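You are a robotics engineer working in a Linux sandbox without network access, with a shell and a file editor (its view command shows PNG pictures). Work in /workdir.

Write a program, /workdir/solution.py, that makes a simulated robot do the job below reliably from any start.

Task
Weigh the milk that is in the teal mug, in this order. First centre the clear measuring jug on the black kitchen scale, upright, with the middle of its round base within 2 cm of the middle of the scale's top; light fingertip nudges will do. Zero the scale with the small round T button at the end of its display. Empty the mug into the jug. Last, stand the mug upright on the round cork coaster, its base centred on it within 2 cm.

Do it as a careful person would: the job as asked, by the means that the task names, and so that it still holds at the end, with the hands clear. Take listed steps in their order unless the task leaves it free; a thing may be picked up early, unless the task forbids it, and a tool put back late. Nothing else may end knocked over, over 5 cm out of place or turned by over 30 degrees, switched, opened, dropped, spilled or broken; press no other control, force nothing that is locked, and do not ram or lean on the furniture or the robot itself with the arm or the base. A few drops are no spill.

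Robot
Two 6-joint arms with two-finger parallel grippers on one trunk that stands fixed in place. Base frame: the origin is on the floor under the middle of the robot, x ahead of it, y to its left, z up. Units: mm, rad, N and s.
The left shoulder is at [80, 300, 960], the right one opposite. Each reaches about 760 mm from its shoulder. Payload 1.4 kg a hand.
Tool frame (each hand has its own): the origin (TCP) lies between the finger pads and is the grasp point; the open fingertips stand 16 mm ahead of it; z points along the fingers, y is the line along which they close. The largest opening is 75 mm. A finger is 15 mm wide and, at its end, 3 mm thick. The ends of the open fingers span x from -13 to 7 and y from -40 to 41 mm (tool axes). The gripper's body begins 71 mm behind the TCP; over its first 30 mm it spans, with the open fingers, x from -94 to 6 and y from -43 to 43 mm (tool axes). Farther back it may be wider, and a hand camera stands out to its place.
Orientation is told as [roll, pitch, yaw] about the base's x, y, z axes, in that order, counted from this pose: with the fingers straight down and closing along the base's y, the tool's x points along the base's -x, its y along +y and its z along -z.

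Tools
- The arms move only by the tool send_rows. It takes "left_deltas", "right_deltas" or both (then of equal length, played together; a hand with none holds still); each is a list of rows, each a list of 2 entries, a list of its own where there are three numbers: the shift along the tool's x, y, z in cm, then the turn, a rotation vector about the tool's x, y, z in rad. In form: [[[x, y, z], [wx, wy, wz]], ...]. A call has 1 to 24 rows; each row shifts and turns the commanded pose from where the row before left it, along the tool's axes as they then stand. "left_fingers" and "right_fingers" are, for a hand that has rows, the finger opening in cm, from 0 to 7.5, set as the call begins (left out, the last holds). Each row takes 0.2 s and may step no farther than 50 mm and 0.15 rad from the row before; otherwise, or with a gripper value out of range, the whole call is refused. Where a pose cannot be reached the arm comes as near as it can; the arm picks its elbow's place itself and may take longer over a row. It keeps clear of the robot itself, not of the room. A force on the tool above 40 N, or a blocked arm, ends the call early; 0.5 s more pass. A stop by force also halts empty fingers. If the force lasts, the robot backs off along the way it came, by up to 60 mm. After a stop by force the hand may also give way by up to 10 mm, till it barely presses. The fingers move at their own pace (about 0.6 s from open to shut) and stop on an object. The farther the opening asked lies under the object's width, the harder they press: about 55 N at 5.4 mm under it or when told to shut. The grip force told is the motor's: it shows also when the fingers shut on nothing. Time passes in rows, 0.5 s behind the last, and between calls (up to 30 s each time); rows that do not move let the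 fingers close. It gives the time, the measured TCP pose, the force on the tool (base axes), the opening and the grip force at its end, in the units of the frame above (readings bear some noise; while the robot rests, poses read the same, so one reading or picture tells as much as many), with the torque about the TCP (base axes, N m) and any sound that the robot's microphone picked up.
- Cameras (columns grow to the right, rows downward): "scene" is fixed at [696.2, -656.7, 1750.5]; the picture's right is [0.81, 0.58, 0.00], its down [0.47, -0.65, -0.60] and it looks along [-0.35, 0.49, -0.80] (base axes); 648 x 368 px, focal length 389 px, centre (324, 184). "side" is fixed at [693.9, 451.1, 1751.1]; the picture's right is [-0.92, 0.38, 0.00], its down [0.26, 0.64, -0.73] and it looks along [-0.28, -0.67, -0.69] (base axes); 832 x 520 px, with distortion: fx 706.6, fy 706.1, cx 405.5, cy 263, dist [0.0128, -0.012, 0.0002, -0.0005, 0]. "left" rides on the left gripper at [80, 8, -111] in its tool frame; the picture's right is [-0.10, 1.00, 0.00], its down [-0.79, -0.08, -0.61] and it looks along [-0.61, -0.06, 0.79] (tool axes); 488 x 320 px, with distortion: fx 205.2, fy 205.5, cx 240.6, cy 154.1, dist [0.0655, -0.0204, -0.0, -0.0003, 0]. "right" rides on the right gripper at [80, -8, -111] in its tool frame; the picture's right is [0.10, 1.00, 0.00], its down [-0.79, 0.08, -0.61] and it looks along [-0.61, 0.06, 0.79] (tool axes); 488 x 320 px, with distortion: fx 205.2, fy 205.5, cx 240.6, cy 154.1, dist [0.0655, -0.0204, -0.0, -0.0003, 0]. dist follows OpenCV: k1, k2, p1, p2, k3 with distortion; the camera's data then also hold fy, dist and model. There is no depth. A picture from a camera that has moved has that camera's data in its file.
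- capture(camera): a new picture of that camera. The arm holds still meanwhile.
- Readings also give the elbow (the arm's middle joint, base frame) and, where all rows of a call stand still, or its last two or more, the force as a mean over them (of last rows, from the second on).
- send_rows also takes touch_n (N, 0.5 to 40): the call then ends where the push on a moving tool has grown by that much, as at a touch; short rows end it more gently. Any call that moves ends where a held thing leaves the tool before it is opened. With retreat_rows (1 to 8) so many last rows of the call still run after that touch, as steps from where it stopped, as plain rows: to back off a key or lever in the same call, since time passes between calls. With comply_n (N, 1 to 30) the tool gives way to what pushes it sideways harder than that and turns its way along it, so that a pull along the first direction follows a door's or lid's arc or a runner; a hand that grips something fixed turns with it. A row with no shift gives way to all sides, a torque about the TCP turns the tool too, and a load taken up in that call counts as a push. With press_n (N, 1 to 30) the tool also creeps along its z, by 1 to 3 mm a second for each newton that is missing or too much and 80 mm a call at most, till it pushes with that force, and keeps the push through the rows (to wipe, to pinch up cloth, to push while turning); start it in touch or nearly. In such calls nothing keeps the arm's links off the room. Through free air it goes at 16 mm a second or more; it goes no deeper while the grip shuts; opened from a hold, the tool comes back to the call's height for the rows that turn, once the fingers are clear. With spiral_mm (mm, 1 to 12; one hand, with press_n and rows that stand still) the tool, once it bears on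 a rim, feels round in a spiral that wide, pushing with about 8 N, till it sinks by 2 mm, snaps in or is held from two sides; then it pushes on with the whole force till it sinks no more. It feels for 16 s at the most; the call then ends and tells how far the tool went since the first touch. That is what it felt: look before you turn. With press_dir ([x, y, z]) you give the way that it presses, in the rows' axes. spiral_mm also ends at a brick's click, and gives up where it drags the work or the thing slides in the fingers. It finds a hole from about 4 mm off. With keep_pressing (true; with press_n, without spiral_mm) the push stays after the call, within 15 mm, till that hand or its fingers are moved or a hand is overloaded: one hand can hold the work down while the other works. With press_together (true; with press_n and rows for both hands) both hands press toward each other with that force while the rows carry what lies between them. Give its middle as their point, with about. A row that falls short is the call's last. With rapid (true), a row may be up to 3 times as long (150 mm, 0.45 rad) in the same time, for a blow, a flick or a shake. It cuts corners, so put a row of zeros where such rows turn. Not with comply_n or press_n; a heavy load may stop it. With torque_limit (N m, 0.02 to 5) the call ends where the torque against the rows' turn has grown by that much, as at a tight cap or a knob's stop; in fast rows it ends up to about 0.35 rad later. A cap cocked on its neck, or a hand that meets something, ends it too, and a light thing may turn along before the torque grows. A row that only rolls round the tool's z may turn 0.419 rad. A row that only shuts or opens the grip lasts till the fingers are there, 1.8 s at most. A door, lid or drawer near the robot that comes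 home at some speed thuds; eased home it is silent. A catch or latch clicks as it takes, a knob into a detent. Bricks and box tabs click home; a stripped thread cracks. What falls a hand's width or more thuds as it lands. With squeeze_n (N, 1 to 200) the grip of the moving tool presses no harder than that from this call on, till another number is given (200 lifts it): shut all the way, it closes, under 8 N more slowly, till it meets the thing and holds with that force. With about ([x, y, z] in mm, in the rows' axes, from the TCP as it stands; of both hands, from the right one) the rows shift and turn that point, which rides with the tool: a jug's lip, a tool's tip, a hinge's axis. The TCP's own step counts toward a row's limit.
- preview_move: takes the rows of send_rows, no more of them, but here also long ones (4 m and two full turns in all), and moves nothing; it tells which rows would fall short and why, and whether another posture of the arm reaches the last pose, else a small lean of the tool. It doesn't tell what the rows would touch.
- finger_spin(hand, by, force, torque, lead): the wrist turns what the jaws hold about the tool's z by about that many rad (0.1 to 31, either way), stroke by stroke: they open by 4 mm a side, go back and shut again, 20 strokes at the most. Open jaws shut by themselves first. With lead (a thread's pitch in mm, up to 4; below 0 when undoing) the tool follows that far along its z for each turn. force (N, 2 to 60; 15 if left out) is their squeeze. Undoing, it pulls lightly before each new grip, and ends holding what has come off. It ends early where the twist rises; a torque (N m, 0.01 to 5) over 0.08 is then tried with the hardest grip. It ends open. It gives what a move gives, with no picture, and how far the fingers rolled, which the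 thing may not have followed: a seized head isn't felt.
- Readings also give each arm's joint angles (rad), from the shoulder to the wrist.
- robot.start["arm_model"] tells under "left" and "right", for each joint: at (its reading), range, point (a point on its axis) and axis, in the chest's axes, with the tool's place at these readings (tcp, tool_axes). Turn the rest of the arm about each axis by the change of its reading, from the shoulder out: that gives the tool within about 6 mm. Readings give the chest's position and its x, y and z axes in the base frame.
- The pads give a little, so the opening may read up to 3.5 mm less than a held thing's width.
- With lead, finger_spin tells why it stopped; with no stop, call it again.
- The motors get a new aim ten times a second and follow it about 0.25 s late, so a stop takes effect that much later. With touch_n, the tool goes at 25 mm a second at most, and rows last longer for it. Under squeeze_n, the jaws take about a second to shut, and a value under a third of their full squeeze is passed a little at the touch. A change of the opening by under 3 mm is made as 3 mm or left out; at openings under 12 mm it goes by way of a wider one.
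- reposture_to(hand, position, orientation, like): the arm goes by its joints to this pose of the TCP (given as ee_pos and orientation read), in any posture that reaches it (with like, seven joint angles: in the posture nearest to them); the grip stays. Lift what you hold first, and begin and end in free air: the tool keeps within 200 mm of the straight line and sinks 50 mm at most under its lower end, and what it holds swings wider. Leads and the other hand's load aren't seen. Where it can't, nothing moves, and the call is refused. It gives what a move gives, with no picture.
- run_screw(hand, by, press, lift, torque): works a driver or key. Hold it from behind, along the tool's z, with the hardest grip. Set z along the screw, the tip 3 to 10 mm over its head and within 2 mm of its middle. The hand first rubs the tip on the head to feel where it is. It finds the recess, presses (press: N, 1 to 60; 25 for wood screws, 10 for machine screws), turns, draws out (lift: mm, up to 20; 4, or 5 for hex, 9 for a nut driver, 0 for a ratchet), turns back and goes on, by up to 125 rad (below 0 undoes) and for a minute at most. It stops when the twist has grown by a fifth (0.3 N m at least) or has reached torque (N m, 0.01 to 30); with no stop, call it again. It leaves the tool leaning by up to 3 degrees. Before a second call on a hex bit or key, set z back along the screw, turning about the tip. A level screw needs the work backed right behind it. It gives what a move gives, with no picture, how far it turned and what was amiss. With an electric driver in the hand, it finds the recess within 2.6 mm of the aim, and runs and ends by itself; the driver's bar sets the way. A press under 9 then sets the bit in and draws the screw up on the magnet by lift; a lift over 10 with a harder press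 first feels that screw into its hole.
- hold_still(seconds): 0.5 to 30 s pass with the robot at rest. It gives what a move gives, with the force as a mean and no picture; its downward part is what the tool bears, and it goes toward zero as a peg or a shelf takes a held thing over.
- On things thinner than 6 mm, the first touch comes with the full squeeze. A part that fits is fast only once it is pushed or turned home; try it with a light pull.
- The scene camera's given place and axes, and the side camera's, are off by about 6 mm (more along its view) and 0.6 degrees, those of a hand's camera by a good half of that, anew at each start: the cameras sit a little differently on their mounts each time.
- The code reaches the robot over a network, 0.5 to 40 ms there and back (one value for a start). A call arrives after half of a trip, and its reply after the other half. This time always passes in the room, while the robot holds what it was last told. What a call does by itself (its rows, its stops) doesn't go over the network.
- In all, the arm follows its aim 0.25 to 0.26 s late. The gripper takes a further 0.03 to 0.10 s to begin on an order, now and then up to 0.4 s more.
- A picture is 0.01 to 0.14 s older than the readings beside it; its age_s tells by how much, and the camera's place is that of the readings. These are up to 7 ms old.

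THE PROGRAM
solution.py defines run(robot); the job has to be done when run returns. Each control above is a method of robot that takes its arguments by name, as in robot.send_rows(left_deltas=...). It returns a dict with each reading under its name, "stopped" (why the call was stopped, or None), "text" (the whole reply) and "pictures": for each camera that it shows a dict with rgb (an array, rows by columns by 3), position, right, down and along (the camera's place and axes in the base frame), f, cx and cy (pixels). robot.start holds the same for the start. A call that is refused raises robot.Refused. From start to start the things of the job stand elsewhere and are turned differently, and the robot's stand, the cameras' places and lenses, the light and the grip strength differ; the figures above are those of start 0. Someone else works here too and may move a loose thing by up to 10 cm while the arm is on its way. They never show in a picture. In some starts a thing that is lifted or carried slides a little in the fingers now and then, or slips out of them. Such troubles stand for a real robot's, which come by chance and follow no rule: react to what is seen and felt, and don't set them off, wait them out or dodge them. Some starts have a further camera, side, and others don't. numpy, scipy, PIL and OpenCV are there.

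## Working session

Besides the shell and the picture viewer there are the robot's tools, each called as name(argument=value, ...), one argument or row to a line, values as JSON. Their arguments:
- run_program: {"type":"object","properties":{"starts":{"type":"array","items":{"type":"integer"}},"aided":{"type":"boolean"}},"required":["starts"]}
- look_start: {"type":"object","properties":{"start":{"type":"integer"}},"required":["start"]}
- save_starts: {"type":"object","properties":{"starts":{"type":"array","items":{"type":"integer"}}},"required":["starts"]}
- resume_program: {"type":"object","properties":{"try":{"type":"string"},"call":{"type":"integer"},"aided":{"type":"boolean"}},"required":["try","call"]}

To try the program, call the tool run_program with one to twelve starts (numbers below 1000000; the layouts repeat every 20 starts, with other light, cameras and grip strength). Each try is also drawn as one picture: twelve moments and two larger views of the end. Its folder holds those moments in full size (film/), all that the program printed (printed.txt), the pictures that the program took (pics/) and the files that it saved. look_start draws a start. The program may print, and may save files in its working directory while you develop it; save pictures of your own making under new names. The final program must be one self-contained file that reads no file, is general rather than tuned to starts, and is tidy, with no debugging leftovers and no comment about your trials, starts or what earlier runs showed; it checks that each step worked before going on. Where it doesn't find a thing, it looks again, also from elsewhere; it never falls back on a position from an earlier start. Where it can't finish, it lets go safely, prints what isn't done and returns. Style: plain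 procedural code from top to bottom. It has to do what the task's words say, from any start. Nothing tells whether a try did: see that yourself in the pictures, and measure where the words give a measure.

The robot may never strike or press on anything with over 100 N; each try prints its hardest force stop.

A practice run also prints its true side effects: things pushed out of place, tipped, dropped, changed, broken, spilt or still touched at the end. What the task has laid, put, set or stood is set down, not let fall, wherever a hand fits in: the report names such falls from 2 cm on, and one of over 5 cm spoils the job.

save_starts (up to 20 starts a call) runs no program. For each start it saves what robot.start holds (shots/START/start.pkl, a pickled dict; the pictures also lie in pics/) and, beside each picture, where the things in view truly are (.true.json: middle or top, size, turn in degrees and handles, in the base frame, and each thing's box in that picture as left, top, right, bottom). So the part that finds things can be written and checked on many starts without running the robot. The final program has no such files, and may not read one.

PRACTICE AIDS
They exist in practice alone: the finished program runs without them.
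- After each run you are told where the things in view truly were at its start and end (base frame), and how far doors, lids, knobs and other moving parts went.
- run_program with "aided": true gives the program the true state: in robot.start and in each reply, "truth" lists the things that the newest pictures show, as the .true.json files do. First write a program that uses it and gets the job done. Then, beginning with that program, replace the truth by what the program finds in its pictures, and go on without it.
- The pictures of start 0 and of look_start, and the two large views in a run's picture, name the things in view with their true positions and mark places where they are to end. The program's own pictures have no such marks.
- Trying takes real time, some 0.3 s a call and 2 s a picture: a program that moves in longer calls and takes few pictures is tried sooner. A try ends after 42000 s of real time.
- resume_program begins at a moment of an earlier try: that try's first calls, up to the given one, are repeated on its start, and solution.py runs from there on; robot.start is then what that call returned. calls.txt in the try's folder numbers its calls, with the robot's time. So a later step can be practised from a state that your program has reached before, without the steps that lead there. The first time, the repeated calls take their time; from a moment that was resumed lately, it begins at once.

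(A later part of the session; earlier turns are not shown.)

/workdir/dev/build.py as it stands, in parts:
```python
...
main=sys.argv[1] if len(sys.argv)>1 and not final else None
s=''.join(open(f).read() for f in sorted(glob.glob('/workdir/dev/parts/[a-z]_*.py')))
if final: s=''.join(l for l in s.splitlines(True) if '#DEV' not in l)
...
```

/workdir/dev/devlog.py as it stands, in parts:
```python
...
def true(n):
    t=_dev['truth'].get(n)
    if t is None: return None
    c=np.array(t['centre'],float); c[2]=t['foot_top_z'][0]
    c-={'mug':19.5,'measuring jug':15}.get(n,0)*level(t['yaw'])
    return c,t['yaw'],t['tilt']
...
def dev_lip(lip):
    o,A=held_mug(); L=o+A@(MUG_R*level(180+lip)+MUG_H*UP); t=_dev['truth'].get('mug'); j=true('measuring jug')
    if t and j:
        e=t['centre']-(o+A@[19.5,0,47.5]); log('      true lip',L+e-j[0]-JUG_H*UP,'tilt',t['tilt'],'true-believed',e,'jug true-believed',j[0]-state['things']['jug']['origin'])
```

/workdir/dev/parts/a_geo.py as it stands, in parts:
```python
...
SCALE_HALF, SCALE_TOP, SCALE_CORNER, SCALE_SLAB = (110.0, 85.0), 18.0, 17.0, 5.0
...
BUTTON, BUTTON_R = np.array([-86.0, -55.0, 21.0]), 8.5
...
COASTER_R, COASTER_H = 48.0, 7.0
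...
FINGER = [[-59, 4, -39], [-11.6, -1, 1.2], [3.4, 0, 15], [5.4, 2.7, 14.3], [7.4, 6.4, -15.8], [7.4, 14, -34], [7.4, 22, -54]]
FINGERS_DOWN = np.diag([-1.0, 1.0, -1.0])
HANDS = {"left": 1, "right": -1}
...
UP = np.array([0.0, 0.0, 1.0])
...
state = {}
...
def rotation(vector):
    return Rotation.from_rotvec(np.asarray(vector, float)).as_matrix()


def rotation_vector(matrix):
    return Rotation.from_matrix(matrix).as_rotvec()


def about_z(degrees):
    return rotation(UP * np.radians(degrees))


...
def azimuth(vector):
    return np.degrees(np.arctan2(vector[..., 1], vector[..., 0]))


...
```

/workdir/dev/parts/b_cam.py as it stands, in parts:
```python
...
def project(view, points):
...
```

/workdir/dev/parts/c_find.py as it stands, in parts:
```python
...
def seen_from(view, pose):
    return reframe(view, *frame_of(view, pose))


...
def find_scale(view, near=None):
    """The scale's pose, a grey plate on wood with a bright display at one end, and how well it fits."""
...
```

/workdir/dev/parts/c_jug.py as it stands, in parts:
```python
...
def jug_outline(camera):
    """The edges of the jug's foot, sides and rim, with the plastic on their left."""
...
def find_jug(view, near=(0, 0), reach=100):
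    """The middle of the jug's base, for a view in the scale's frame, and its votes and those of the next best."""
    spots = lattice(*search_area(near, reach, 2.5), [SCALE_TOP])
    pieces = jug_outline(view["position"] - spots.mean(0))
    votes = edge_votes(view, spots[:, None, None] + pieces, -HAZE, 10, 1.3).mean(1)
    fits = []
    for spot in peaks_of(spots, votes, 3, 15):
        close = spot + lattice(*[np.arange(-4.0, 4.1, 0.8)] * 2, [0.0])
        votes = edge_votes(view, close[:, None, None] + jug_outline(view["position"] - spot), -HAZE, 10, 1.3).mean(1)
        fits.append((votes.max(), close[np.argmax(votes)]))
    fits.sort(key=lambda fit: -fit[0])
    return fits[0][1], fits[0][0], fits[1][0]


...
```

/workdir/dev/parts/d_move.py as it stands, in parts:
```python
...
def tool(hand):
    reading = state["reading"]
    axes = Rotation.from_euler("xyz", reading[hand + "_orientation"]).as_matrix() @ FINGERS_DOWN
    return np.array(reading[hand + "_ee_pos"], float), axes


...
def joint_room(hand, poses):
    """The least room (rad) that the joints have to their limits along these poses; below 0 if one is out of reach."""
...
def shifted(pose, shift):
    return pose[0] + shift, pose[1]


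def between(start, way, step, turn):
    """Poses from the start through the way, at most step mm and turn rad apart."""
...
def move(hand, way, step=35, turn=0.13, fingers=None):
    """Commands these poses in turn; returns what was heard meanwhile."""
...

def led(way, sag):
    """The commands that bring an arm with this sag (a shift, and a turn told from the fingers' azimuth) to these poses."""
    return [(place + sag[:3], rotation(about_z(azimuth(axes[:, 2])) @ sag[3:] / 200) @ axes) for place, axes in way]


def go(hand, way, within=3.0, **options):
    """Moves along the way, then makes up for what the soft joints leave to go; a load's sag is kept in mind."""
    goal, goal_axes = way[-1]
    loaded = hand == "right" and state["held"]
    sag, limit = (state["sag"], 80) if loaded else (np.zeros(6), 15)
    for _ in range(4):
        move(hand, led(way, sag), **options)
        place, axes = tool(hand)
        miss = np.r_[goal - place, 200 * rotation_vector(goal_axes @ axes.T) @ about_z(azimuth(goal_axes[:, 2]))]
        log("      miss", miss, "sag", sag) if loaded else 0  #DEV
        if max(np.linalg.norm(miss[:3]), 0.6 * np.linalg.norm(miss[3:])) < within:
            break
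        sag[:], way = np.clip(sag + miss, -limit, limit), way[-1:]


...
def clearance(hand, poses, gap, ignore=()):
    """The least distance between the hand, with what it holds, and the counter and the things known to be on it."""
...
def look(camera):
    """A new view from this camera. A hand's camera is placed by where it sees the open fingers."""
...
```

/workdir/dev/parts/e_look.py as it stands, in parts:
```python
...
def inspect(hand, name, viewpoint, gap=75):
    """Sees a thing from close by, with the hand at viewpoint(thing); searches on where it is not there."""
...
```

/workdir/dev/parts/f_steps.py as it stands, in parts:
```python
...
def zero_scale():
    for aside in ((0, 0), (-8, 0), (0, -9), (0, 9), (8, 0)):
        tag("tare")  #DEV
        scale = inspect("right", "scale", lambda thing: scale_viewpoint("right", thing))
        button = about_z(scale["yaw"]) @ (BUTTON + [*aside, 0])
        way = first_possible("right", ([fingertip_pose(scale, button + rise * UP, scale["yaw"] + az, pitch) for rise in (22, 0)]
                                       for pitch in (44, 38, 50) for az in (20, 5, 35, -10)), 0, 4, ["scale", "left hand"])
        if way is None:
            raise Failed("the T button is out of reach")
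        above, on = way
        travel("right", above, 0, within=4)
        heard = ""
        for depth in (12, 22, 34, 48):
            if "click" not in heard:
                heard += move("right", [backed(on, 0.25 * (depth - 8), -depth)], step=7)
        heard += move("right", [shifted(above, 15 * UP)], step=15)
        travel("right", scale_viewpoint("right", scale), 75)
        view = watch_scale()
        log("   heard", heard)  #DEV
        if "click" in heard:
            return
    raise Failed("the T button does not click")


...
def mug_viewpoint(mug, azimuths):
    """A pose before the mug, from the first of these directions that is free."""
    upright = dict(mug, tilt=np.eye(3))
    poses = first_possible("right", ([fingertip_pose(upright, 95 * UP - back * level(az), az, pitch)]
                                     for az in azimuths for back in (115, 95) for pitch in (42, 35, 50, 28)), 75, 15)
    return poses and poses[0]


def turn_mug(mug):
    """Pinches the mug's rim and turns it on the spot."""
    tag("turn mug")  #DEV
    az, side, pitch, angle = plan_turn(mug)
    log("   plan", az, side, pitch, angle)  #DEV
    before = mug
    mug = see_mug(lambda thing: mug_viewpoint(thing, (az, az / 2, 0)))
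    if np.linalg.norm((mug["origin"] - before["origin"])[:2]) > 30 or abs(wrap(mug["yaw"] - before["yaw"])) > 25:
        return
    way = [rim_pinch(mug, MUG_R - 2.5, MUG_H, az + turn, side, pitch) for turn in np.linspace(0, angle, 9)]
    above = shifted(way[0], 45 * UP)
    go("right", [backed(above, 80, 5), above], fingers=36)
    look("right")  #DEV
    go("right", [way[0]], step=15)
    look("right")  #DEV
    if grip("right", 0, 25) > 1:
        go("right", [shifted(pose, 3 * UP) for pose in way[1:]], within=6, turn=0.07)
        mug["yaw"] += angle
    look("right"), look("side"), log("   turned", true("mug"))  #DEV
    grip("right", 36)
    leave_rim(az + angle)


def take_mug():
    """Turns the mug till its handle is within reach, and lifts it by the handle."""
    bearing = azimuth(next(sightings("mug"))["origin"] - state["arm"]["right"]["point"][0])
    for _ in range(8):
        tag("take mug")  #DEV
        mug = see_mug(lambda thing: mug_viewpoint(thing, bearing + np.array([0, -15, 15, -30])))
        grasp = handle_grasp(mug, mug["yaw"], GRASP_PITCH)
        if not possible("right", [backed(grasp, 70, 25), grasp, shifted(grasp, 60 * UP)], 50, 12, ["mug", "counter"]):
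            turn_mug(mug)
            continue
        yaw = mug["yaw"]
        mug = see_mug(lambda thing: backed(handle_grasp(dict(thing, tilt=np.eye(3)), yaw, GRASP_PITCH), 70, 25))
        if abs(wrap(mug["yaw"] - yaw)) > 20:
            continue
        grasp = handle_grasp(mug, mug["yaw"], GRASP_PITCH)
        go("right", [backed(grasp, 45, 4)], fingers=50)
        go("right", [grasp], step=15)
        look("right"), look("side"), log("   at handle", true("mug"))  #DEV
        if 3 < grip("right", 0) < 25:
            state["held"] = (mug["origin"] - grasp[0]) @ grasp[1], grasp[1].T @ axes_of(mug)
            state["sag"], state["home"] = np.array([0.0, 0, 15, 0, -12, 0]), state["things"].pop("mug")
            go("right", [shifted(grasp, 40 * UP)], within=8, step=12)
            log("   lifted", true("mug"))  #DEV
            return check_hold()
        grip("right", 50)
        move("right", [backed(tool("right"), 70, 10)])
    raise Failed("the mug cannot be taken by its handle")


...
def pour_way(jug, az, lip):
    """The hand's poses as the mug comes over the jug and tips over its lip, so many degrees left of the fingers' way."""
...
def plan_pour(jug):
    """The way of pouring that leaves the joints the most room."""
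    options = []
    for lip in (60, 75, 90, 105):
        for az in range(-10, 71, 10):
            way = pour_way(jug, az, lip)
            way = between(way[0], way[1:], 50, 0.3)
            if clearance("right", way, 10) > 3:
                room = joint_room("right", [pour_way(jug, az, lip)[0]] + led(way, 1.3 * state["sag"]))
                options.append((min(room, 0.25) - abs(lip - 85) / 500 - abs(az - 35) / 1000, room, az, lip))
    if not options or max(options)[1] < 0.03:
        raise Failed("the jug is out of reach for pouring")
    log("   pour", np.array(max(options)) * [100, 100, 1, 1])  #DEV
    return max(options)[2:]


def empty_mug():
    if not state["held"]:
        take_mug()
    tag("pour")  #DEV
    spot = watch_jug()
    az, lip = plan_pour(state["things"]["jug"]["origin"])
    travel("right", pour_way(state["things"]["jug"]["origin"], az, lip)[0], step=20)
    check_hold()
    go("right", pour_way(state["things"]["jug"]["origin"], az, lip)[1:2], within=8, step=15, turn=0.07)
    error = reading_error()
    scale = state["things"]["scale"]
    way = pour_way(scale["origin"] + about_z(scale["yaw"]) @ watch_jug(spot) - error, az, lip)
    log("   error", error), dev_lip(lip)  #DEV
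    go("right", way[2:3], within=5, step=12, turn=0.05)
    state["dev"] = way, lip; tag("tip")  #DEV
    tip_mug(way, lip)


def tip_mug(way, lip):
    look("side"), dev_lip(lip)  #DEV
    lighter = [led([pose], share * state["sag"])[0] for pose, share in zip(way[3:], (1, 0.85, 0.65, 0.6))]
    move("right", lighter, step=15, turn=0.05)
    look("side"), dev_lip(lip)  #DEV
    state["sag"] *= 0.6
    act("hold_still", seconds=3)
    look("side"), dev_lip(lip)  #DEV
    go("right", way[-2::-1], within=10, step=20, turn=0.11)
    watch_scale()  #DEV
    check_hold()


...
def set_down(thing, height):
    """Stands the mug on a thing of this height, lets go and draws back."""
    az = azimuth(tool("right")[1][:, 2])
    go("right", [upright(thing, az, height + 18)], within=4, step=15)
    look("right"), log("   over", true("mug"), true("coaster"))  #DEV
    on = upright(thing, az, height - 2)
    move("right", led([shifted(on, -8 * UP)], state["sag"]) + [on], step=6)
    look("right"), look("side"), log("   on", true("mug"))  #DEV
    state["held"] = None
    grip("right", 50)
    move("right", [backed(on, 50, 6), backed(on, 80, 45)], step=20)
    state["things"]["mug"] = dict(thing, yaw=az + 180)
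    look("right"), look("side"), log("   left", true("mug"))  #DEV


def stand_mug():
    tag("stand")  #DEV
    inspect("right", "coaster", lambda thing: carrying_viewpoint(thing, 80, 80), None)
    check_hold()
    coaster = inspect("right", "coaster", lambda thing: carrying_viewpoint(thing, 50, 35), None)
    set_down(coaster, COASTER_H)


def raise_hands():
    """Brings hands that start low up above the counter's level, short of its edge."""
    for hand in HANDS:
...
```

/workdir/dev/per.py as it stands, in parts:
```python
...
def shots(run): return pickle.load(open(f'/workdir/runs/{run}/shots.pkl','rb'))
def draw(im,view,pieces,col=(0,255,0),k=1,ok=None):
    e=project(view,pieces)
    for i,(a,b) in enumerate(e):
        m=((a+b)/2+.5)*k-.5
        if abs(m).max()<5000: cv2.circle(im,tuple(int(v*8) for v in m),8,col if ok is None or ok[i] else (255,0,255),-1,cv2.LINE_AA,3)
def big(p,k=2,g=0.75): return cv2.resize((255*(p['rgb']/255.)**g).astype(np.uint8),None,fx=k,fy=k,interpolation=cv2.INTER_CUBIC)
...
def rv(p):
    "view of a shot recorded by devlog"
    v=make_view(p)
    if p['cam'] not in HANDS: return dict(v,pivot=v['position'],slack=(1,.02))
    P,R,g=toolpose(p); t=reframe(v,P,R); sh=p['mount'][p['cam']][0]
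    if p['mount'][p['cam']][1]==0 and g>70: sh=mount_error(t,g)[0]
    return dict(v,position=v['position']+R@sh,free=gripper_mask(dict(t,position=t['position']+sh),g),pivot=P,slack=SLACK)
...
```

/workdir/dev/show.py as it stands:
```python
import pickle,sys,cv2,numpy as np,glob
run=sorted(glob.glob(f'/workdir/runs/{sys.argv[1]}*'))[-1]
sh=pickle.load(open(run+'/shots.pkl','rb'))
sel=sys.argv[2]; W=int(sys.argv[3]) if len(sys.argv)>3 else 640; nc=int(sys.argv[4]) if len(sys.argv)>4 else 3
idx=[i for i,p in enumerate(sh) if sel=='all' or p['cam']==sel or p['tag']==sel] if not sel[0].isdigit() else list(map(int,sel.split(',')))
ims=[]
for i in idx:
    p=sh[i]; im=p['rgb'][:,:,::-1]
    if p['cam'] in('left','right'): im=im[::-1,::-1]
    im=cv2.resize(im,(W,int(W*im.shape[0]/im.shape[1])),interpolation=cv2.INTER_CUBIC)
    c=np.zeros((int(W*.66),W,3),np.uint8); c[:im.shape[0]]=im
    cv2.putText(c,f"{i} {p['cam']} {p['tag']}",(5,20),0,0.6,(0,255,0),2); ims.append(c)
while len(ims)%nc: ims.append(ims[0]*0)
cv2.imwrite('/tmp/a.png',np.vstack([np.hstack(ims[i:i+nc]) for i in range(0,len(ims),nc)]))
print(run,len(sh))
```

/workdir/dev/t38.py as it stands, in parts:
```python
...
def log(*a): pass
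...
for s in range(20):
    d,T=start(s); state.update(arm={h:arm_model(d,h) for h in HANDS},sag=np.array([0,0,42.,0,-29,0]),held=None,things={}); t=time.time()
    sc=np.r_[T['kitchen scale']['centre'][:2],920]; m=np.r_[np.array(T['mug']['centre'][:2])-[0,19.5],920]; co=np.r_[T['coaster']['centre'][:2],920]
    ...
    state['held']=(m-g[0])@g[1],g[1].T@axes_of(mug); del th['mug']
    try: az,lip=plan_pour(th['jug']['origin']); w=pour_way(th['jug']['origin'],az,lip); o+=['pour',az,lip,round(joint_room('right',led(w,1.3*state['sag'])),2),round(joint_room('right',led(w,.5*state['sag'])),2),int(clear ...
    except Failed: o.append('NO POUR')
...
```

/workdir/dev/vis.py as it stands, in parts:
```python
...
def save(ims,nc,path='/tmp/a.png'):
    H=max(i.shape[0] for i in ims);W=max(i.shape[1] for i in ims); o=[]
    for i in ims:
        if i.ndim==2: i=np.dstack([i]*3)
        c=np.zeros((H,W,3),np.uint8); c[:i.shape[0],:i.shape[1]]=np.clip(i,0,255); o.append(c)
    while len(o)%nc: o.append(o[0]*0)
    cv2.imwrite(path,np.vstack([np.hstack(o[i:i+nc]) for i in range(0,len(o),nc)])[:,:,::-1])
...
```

```bash
cd /workdir/runs/010_start0; grep -v "shot\|miss\|travel 0 0\|^ *[0-9]* *[0-9.]* [lr] " log.txt | sed 's/array//g' | cut -c1-150; grep -v "shot" log.txt | awk '/## stand/{f=1} f' | tail -14 | cut -c1-140;  grep shot log.txt | tr -s ' \n' ' ' | sed 's/shot //g'
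```

```text
   see scale [507.6 -46.4   1.3  -0.8  -0.   -0. ] 0.87 -true [ 7.7  3.6 -0.8]
   see scale [504.  -35.3   0.3   1.5   0.    0. ] 0.98 -true [ 3.9 14.8  1.6]
   see mug [ 679.6 -348.2    0.     0.2   -0.    -0. ] 0.9 -true [8.6 4.3 0.2]
   see mug [ 678.8 -344.8   -0.    -0.1    0.    -0. ] 0.9 -true [ 7.8  7.7 -0.1]
   see coaster [ 465.1 -443.3    0.    -0.4    0.    -0. ] 0.46 -true [10.1  4.8 -0.5]
   see coaster [ 458.4 -442.2    0.    -0.1   -0.    -0. ] 0.54 -true [ 3.4  5.8 -0.1]
   see scale [497.9 -62.6  -1.1  10.8  -1.3  -2.3] 0.96 -true [  4.  -15.9  20.9]
   see jug [ 40.  -52.5  18. ] 0.36 0.33 true (([ 38., -45.]), 90.0, 0)
## slide jug call 8
   fixed [507.  -49.5   0.5  -2.4   0.   -0. ] 0.93
   fixed [504.1 -35.3   0.2   1.6   0.    0. ] 0.98
   see scale [508.3 -47.3  -0.4   2.5   0.   -1.1] 0.97 -true [11.1  2.8  5.9]
   jug yaw 89.91 az 45 pitch 44.21
   see scale [497.9 -62.7  -1.2  10.5  -1.5  -2.3] 0.95 -true [  3.9 -16.7  21. ]
   see jug [154.   14.2  18. ] 0.39 0.35 true (([ 38., -45.]), 90.0, 0)
   see scale [497.5 -62.4  -1.3  11.3  -1.4  -2.2] 0.97 -true [  3.2 -16.1  21.3]
   see jug [ 39.2 -52.5  18. ] 0.36 0.33 true (([ 38., -45.]), 90.0, 0)
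## slide jug call 19
   fixed [507.  -49.3   0.7  -2.5   0.   -0. ] 0.92
   fixed [504.1 -35.2   0.4   1.5   0.    0. ] 0.98
   see scale [509.2 -48.5  -0.5   3.6  -0.1  -0.8] 0.96 -true [11.3  1.4  6.1]
   jug yaw 88.73 az 45 pitch 44.45
   see scale [497.7 -62.7  -1.1  11.3  -1.3  -2.3] 0.96 -true [  3.5 -16.   21.2]
   see jug [152.4  16.6  18. ] 0.37 0.36 true (([ 38., -45.]), 90.0, 0)
   see scale [497.6 -62.2  -1.2  11.1  -1.4  -2.2] 0.97 -true [  3.4 -16.   21.2]
   see jug [ 40.8 -52.5  18. ] 0.37 0.34 true (([ 38., -45.]), 90.0, 0)
## slide jug call 30
   fixed [507.  -49.6   0.6  -2.6   0.   -0. ] 0.93
   fixed [504.1 -35.2   0.4   1.6   0.    0. ] 0.97
   see scale [509.4 -48.8  -0.5   2.2   0.3  -1. ] 0.97 -true [12.  2.  6.]
   jug yaw 88.77 az 45 pitch 44.04
   see scale [497.7 -62.5  -1.2  11.5  -1.3  -2.2] 0.95 -true [  3.4 -15.9  21.3]
   see jug [153.2  15.8  18. ] 0.38 0.36 true (([ 38., -45.]), 90.0, 0)
   see scale [497.5 -62.4  -1.3  11.7  -1.3  -2.2] 0.98 -true [  3.1 -15.9  21.4]
   see jug [ 39.2 -51.7  18. ] 0.38 0.34 true (([ 38., -45.]), 90.0, 0)
## slide jug call 41
   fixed [506.9 -49.4   0.7  -2.6   0.   -0. ] 0.93
   fixed [504.1 -35.2   0.3   1.6   0.    0. ] 0.98
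   see scale [509.3 -48.8  -0.5   2.1   0.3  -1. ] 0.97 -true [11.9  1.9  5.8]
   jug yaw 88.71 az 45 pitch 44.07
   see scale [498.  -62.7  -1.1  11.1  -1.3  -2.2] 0.93 -true [  3.8 -16.   20.9]
   see jug [ 40.  -52.5  18. ] 0.36 0.34 true (([ 38., -45.]), 90.0, 0)
   see scale [497.9 -62.5  -1.1  10.8  -1.3  -2.3] 0.95 -true [  4.  -15.9  21.1]
   see jug [ 55.7 -56.7  18. ] 0.39 0.34 true (([ 50.8, -48.9]), 97.0, 2)
   see scale [497.6 -62.   -1.1  11.1  -1.3  -2.3] 0.94 -true [  3.6 -15.4  21.3]
   see jug [ 2.8  7.8 18. ] 0.4 0.31 true (([-1.4,  6.1]), 96.0, 3)
   see scale [497.6 -62.4  -1.   11.2  -1.2  -2.3] 0.95 -true [  3.6 -15.6  21.1]
   see jug [-5.  -1.6 18. ] 0.38 0.32 true (([-6.2,  3.1]), 97.0, 2)
   see scale [497.8 -62.4  -1.   11.7  -1.1  -2.3] 0.94 -true [  3.6 -15.3  21.2]
   see jug [-2.5  0.7 18. ] 0.4 0.35 true (([-3.2,  5.1]), 97.0, 2)
   see scale [497.7 -61.9  -1.1  11.2  -1.3  -2.3] 0.97 -true [  3.5 -15.3  21.2]
   see jug [ 2.5  5.  18. ] 0.42 0.36 true (([-1.4,  2.1]), 96.0, 0)
## tare call 67
   see scale [509.3 -48.9  -0.4   2.3   0.5  -1. ] 0.96 -true [11.9  2.3  6.3]
   see scale [498.2 -62.2  -1.1  10.2  -1.5  -2.3] 0.96 -true [  4.2 -16.1  20.8]
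   heard 
## tare call 78
   see scale [509.2 -48.7  -0.4   1.9   0.5  -1. ] 0.95 -true [11.7  2.5  5.7]
   !! None [('heard', 'click')]
   see scale [497.9 -61.8  -1.1  10.4  -1.5  -2.3] 0.97 -true [  3.9 -15.7  20.9]
   heard click
## take mug call 87
   see mug [ 669.  -353.     0.     5.5   -0.8   -2. ] 0.85 -true [ 1.6 -1.9  9.8]
   handle 90 0.6 expected None
   mug yaw 90.0 true (([ 671. , -352.5,  920. ]), 90.0, 0)
## turn mug call 89
   plan -40.0 -1 28 60.0
   see mug [ 665.8 -348.     0.     4.5   -1.4   -2.7] 0.88 -true [ 0.1  1.7 10.6]
   handle 91 0.59 expected 90.0
   mug yaw 91.0 true (([ 671. , -352.5,  920. ]), 90.0, 0)
   turned (([ 670.7, -348. ,  918. ]), 149.0, 2)
## take mug call 106
   see mug [ 657.9 -348.1    0.     4.6   -0.2   -3.8] 0.72 -true [-7.7  0.5 12.2]
   handle 149 0.2 expected 151.0
   mug yaw 149.0 true (([ 672.7, -349. ,  920. ]), 149.0, 0)
   see mug [ 666.3 -344.     0.     8.4   -0.5    0.8] 0.8 -true [-7.5  4.3  7.4]
   handle 0 0.0 expected 149.0
   handle side 0.93 0.77 149 0.56
   mug yaw 149.0 true (([ 672.7, -349. ,  920. ]), 149.0, 0)
   at handle (([ 672.7, -349. ,  920. ]), 149.0, 0)
   lifted (([ 673.1, -347.5,  952. ]), 151.0, 3)
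   mug offset [-3.1 -0.3  0.  -2.5 -0.6  3.9] 0.68 0.46
## pour call 124
   see scale [498.5 -62.5  -1.1  10.   -1.5  -2.3] 0.97 -true [  4.6 -16.4  20.6]
   see jug [ 1.7  4.1 18. ] 0.39 0.33 true (([-1.4,  2.1]), 96.0, 0)
   pour [ 11.8  16.3  40.  105. ]
   travel 0 40
   mug offset [-1.7  0.9 -0.   0.4  0.1 -1.1] 0.65 0.57
   see scale [498.4 -62.4  -1.1   9.8  -1.5  -2.4] 0.96 -true [  4.6 -16.4  20.6]
   fixed [506.8 -49.6   0.4  -2.4   0.   -0. ] 0.91
   fixed [503.8 -36.5  -0.3   1.4   0.    0. ] 0.91
   mug offset [11.1 11.5 -0.   9.   0.2  0.1] 0.45 0.42
      error [ -5.3 -12.6  12.3]
   mug offset [ 3.9 18.7 -0.   9.8  0.3 -1.7] 0.97 0.83
      error [  4.2 -12.7  16. ]
   mug offset [14.8 42.7 -0.  12.6 -0.3 -0.1] 0.95 0.88
      error [  8.1 -35.1  29.9]
   see scale [498.7 -62.3  -1.    9.2  -1.7  -2.4] 0.95 -true [  5.  -16.6  20.5]
   see jug [ 2.5  2.5 18. ] 0.39 0.33 true (([-1.4,  2.1]), 96.0, 0)
   error [  3.  -17.4  12.1]
      true lip [ 34.7 -28.9 101.6] tilt 30 true-believed [  2.    0.9 -10.3] jug true-believed [ -8.2  15.8 -20.5]
## tip call 136
      true lip [17.8 -1.7 71. ] tilt 46 true-believed [  3.3   1.8 -11.7] jug true-believed [ -8.2  15.8 -20.5]
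      true lip [21.1 15.8 30.2] tilt 112 true-believed [ 8.   5.4 -6.9] jug true-believed [ -8.2  15.8 -20.5]
      true lip [21.1 15.8 30.2] tilt 112 true-believed [ 8.1  5.4 -6.8] jug true-believed [ -8.2  15.8 -20.5]
   see scale [498.5 -62.3  -1.    9.5  -1.5  -2.4] 0.95 -true [  4.9 -16.3  20.5]
   mug offset [-1.3 -0.8 -0.   0.2 -0.3 -1. ] 0.62 0.62
## stand call 144
   travel 0 40
   see coaster [ 456.5 -449.9   -0.     4.2   -1.8   -1.1] 0.45 -true [ 4.  -6.   8.7]
   mug offset [ 2.4 -0.4 -0.  -0.4 -0.8  1.2] 0.7 0.55
   see coaster [ 455.8 -449.9   -0.     4.7   -1.9   -1.2] 0.45 -true [ 3.2 -5.7  7.6]
   over (([ 462.3, -452.7,  944. ]), 160.0, 2) (([ 455., -448.,  920.]), -10.0, 0)
   on (([ 464.3, -452.7,  926. ]), 160.0, 2)
   left (([ 464.3, -454.7,  927. ]), 160.0, 0)
      miss [ 5.  -3.2  6.6 -1.5 -1.3  0.4] sag [ 10.3  -1.9  22.1   2.4 -22.4  -1. ]
  150 179.4 r [ 371.  -420.6 1038.6] e [-13.    4.3 -26.8] [2.4 5.9 0.2] F [-3.4, 1.7, -5.8] g 10.1 54.7
      miss [-2.3  0.9 -2.  -0.9  1.5  0.1] sag [ 15.3  -5.2  28.7   0.9 -23.7  -0.6]
   see coaster [ 455.8 -449.9   -0.     4.7   -1.9   -1.2] 0.45 -true [ 3.2 -5.7  7.6]
  152 180.7 r [ 401.5 -430.4 1014.5] e [-13.    3.2 -22.7] [2.  5.5 0. ] F [-4.1, -0.3, -4.4] g 10.1 55.2
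      miss [-2.3  2.  -6.   0.4  3.2  0.5] sag [ 15.3  -5.2  28.7   0.9 -23.7  -0.6]
  153 181.4 r [ 400.8 -429.7 1011.6] e [-11.3   1.9 -19.7] [1.8 5.1 0. ] F [-0.3, 0.0, -0.6] g 10.1 55.2
      miss [-1.6  1.3 -3.1  0.3  1.6 -0. ] sag [ 13.   -3.2  22.7   1.3 -20.5  -0.1]
   over (array([ 462.3, -452.7,  944. ]), 160.0, 2) (array([ 455., -448.,  920.]), -10.0, 0)
  155 183.8 r [ 401.7 -430.2  991.9] e [ 2.1 -1.1  3.4] [-0.4 -1.  -0.2] F [-0.9, 0.7, -1.5] g 10.1 55.4
   on (array([ 464.3, -452.7,  926. ]), 160.0, 2)
  158 184.9 r [ 399.5 -429.4  989.6] e [0. 0. 0.] [0. 0. 0.] F [-2.5, 0.5, -1.2] g 50.1 0.0
  159 186.7 r [ 327.1 -397.9 1031.3] e [ 0.7 -1.2 -2.2] [-0.1  0.5  0.1] F [0.3, -0.9, -3.3] g 50.1 0.1
   left (array([ 464.3, -454.7,  927. ]), 160.0, 0)
 0 side 1 scene 2 side 3 scene 4 side 5 scene 6 left 7 side 8 scene 9 right 10 left 11 left 12 side 13 scene 14 right 15 left 16 left 17 side 18 scene 19 right 20 left 21 left 22 side 23 scene 24 right 25 left 26 left 27 left 28 left 29 left 30 left 31 right 32 left 33 right 34 left 35 right 36 right 37 right 38 right 39 right 40 side 41 right 42 right 43 side 44 right 45 side 46 right 47 left 48 right 49 left 50 side 51 scene 52 left 53 side 54 side 55 side 56 left 57 right 58 right 59 right 60 right 61 right 62 right 63 side 64 right 65 side 
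```

```bash
cd /workdir/dev; cat > t41.py <<'E'
from per import *
sh=shots('010_start0'); ims=[]
for i in (6,10,26,30):
    p=sh[i]; v=rv(p); x,q=find_scale(v,[500,-50]); w=seen_from(v,x); k=4; im=big(p,k,.8)
    if i==10:
        for j in (np.array([153,15,18.]),): draw(im,w,j+jug_outline(w['position']-j),k=k,col=(255,0,0))
    ims.append(cv2.getRectSubPix(im,(640,760),tuple(project(w,np.array([20,-20,80.]))*k))[::-1,::-1][::1,::1])
save([cv2.resize(i,None,fx=.7,fy=.7,interpolation=cv2.INTER_AREA) for i in ims],4)
E
OMP_NUM_THREADS=1 python t41.py; grep -v shot ../runs/010_start0/log.txt | awk '/## tare/{f=1} /## take/{f=0} f' | cut -c1-130
```

```text
## tare call 67
   travel 0 0
   68  85.4 r [ 333.7 -150.6 1068.1] e [-0.6  1.4 -3.9] [-0.6  0.4 -0. ] F [-1.9, 0.0, -5.6] g 75.0 0.0
   see scale [509.3 -48.9  -0.4   2.3   0.5  -1. ] 0.96 -true [11.9  2.3  6.3]
   travel 0 0
   70  88.5 r [ 415.9 -104.9  986.3] e [-0.4  0.6  5.1] [ 0.2 -0.3  0.3] F [3.1, 0.0, 2.9] g 0.0 42.4
   71  89.2 r [ 416.6 -105.7  981.5] e [-0.2  0.4  5.5] [ 0.2 -0.5  0.3] F [0.5, -0.4, 1.8] g 0.0 42.1
   72  90.7 r [ 419.7 -103.9  957.5] e [ 3.9  1.8 10.3] [ 0.8 -1.5 -0. ] F [0.3, 0.6, 4.0] g 0.0 42.2
   73  91.6 r [ 424.2 -100.3  957.1] e [10.8  6.2 19.9] [ 2.1 -3.6 -0. ] F [2.2, 0.3, 4.9] g 0.0 41.8
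   74  92.5 r [428.9 -97.6 956.3] e [18.3  9.9 31.1] [ 3.3 -5.8 -0.1] F [1.7, 0.0, 6.9] g 0.0 42.2
   75  93.6 r [433.  -94.7 955.5] e [25.7 14.  44.3] [ 4.8 -8.3 -0.1] F [0.8, 0.9, 7.9] g 0.0 41.4
   76  95.3 r [ 416.5 -106.7  989.8] e [ 0.2 -1.2 -6.4] [-0.7  0.5 -0.2] F [0.6, 0.8, -4.2] g 0.0 42.0
   travel 0 0
   77  96.4 r [ 344.5 -136.2 1056. ] e [ 1.8 -1.8 -1.2] [-0.3  0.1  0.1] F [-0.6, -1.5, -3.1] g 75.0 0.1
   see scale [498.2 -62.2  -1.1  10.2  -1.5  -2.3] 0.96 -true [  4.2 -16.1  20.8]
   heard 
## tare call 78
   travel 0 0
   79  98.8 r [ 335.9 -151.3 1068. ] e [ 0.9  1.5 -3.7] [-0.3  0.4 -0.1] F [0.2, 0.6, -1.8] g 75.0 0.1
   see scale [509.2 -48.7  -0.4   1.9   0.5  -1. ] 0.95 -true [11.7  2.5  5.7]
   travel 0 0
   81 101.6 r [ 408.9 -105.9  985.9] e [ 0.8 -0.6  5.4] [-0.  -0.1  0.1] F [0.1, -1.5, 1.1] g 0.0 38.2
   82 102.3 r [ 408.6 -105.8  981. ] e [ 1.2 -1.2  6. ] [-0.  -0.3  0.2] F [0.5, -1.0, 2.5] g 0.0 37.1
   83 103.8 r [ 412.8 -103.   959.4] e [ 5.2  2.4 12.9] [ 0.9 -1.6  0.2] F [-1.1, -0.5, 2.5] g 0.0 37.8
   !! None [('heard', 'click')]
   84 104.7 r [ 416.4 -100.8  957. ] e [11.2  5.5 20.5] [ 1.9 -3.4  0. ] F [1.3, -1.4, 4.7] g 0.0 37.8
   85 106.0 r [ 408.4 -106.5  990. ] e [ 0.3 -1.2 -5.5] [-0.6  0.6 -0. ] F [-0.3, -0.9, -2.7] g 0.0 37.7
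   travel 0 0
   86 107.1 r [ 342.3 -135.9 1057.6] e [-0.2 -1.7  1. ] [-0.3 -0.2 -0.1] F [-4.3, -2.8, -5.1] g 74.8 0.0
   see scale [497.9 -61.8  -1.1  10.4  -1.5  -2.3] 0.97 -true [  3.9 -15.7  20.9]
   heard click
```

View /tmp/a.png

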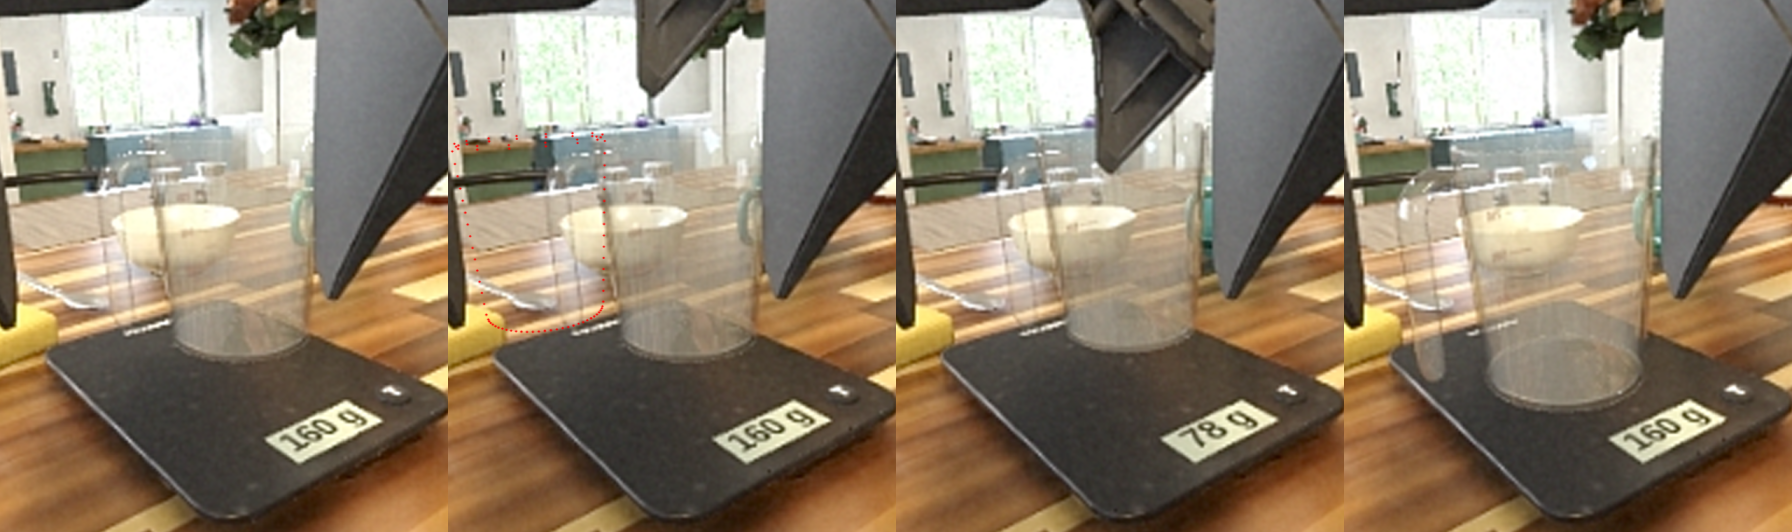

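```bash
cd /workdir/dev; python show.py 010 44,58,60,61,64,54 560 3
```

```text
/workdir/runs/010_start0 66
```

View /tmp/a.png

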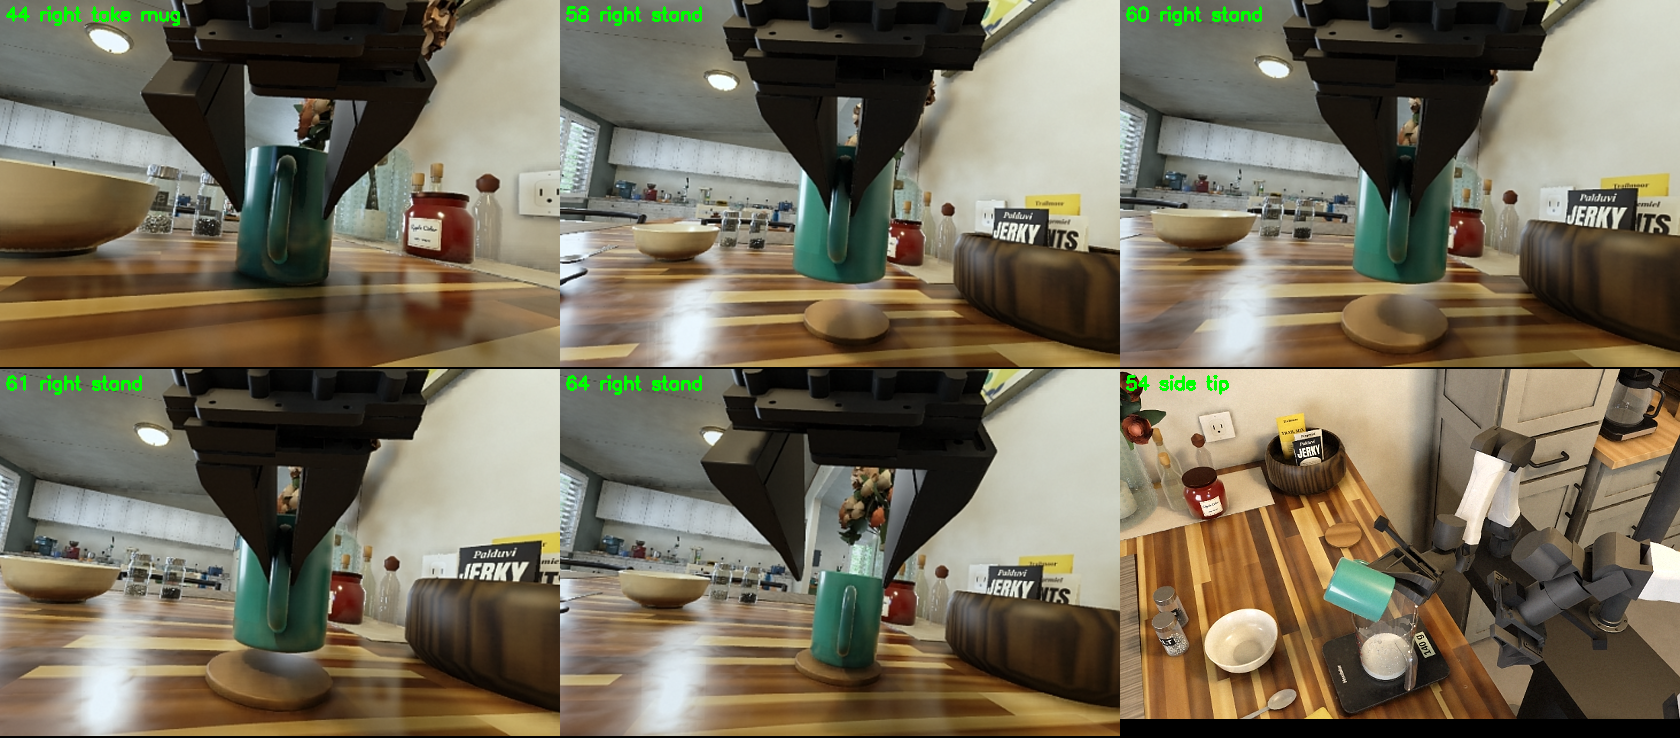

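```bash
cd /workdir/dev; cat > ed.py <<'E'
def sub(f,a,b):
    s=open(f).read(); assert a in s,(f,a); open(f,'w').write(s.replace(a,b,1))
def cut(f,a,b,new):
    s=open(f).read(); i=s.index(a); j=s.index(b,i) if b else len(s); open(f,'w').write(s[:i]+new+s[j:])
A,B,C,J,M,D,E,F=['/workdir/dev/parts/'+n for n in('a_geo.py','b_cam.py','c_find.py','c_jug.py','c_mug.py','d_move.py','e_look.py','f_steps.py')]
E
python - <<'E'
from ed import *
cut(D,'def led(','def go(','''def led(way, sag):
    """The commands that bring a sagging arm to these poses.

    The sag is a shift of the wrist and a turn about it, told from the fingers' azimuth and in mm at the TCP.
    """
    poses = []
    for place, axes in way:
        turned = rotation(about_z(azimuth(axes[:, 2])) @ sag[3:] / WRIST) @ axes
        poses.append((place + sag[:3] + WRIST * (turned - axes)[:, 2], turned))
    return poses


''')
sub(D,'''        miss = np.r_[goal - place, 200 * rotation_vector(goal_axes @ axes.T) @ about_z(azimuth(goal_axes[:, 2]))]
        log("      miss", miss, "sag", sag) if loaded else 0  #DEV
        if max(np.linalg.norm(miss[:3]), 0.6 * np.linalg.norm(miss[3:])) < within:
            break
''','''        skew = WRIST * rotation_vector(goal_axes @ axes.T) @ about_z(azimuth(goal_axes[:, 2]))
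        log("      miss", goal - place, skew, "sag", sag) if loaded else 0  #DEV
        if max(np.linalg.norm(goal - place), 0.6 * np.linalg.norm(skew)) < within:
            break
        miss = np.r_[goal - place - WRIST * (goal_axes - axes)[:, 2], skew]
''')
sub(D,'(state["sag"], 80) if loaded else (np.zeros(6), 15)','(state["sag"], 55) if loaded else (np.zeros(6), 12)')
sub(A,'FINGERS_DOWN = ','WRIST = 200.0  # from the wrist to the TCP\nFINGERS_DOWN = ')
sub(J,'''    pieces = jug_outline(view["position"] - spots.mean(0))''','''    spots = spots[(np.abs(spots[:, :2]) < SCALE_HALF).all(1)]
    pieces = jug_outline(view["position"] - spots.mean(0))''')
sub(F,'(BUTTON + [*aside, 0])','(BUTTON + [*aside, 0])')
sub(F,'((0, 0), (-8, 0), (0, -9), (0, 9), (8, 0))','((-3, 0), (-11, 0), (-3, -9), (-3, 9), (5, 0))')
cut(F,'        for depth in (12','        heard += move("right", [shifted(above','''        for push in (4, 12, 22, 36):
            if "click" not in heard:
                heard += move("right", led([shifted(on, -7 * UP)], push * np.array([-0.2, 0, -0.52, 0, 0.66, 0])), step=7)
''')
sub(F,'np.array([0.0, 0, 15, 0, -12, 0])','np.array([0.0, 0, 6, 0, -12, 0])')
sub(F,'''            way = between(way[0], way[1:], 50, 0.3)
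            if clearance("right", way, 10) > 3:
                room = joint_room("right", [pour_way(jug, az, lip)[0]] + led(way, 1.3 * state["sag"]))
''','''            there, back = between(way[0], way, 50, 0.3), between(way[-1], way[-2:2:-1] + way[:1], 50, 0.3)
            if clearance("right", there + back, 10) > 3:
                room = joint_room("right", led(there, 1.25 * state["sag"]) + led(back, 0.7 * state["sag"]))
''')
sub(F,'way[-2::-1], within=10','way[-2:2:-1] + way[:1], within=10')
sub(F,'    set_down(coaster, COASTER_H)\n','''    set_down(coaster, COASTER_H)
    az = azimuth(tool("right")[1][:, 2])
    mug = inspect("right", "mug", lambda thing: mug_viewpoint(thing, (az, az - 15, az + 15)))
    look("scene")  #DEV
''')
sub(F,'''    look("right"), look("side"), log("   on", true("mug"))  #DEV\n''','''    log("   on", true("mug"))  #DEV\n''')
sub(F,'''    look("right"), look("side"), log("   left", true("mug"))  #DEV\n''','''    log("   left", true("mug"))  #DEV\n''')
sub(F,'''    look("right"), log("   over",''','''    log("   over",''')
sub(F,'''    look("right")  #DEV\n''','');sub(F,'''    look("right")  #DEV\n''','')
sub(F,'''look("right"), look("side"), log("   turned"''','''log("   turned"''')
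sub(F,'''look("right"), look("side"), log("   at handle"''','''log("   at handle"''')
sub(F,'''    look("side"), dev_lip(lip)  #DEV\n''','''    dev_lip(lip)  #DEV\n''')
sub(F,'''    look("side"), dev_lip(lip)  #DEV\n''','''    dev_lip(lip)  #DEV\n''')
sub('t38.py','[0,0,42.,0,-29,0]','[-8,0,17.,0,-29,0]')
sub('t38.py',",round(joint_room('right',led(w,.5*state['sag'])),2)","")
E
cat > lg.sh <<'E'
#!/bin/bash
# brief log of a run
grep -v "shot\|miss\|travel 0 0\|^ *[0-9]* *[0-9.]* [lr] " /workdir/runs/$1/log.txt | sed 's/array//g; s/  */ /g' | cut -c1-140
E
chmod +x lg.sh; OMP_NUM_THREADS=1 python t38.py | grep -o "pour.*\|NO POUR" | tr '\n' '|'; python build.py
```

```text
pour 60 90 0.17 16 stand 0|pour 60 90 0.17 16 stand 0|pour 60 90 0.17 16 stand 0|pour 50 90 0.15 16 stand 0|pour 60 90 0.17 16 stand 0|pour 50 90 0.18 16 stand 0|pour 30 105 0.17 15 stand 0|pour 50 90 0.12 16 stand 0|pour 70 90 0.23 16 stand 0|pour 60 90 0.17 16 stand 0|pour 30 105 0.17 15 stand 0|pour 60 90 0.17 16 stand 0|pour 60 90 0.17 16 stand 0|pour 60 90 0.17 16 stand 0|pour 60 90 0.17 16 stand 0|pour 50 90 0.18 16 stand 0|pour 70 90 0.23 16 stand 0|pour 60 90 0.17 16 stand 0|pour 60 90 0.2 16 stand 0|pour 60 90 0.17 16 stand 0|1215 lines
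```

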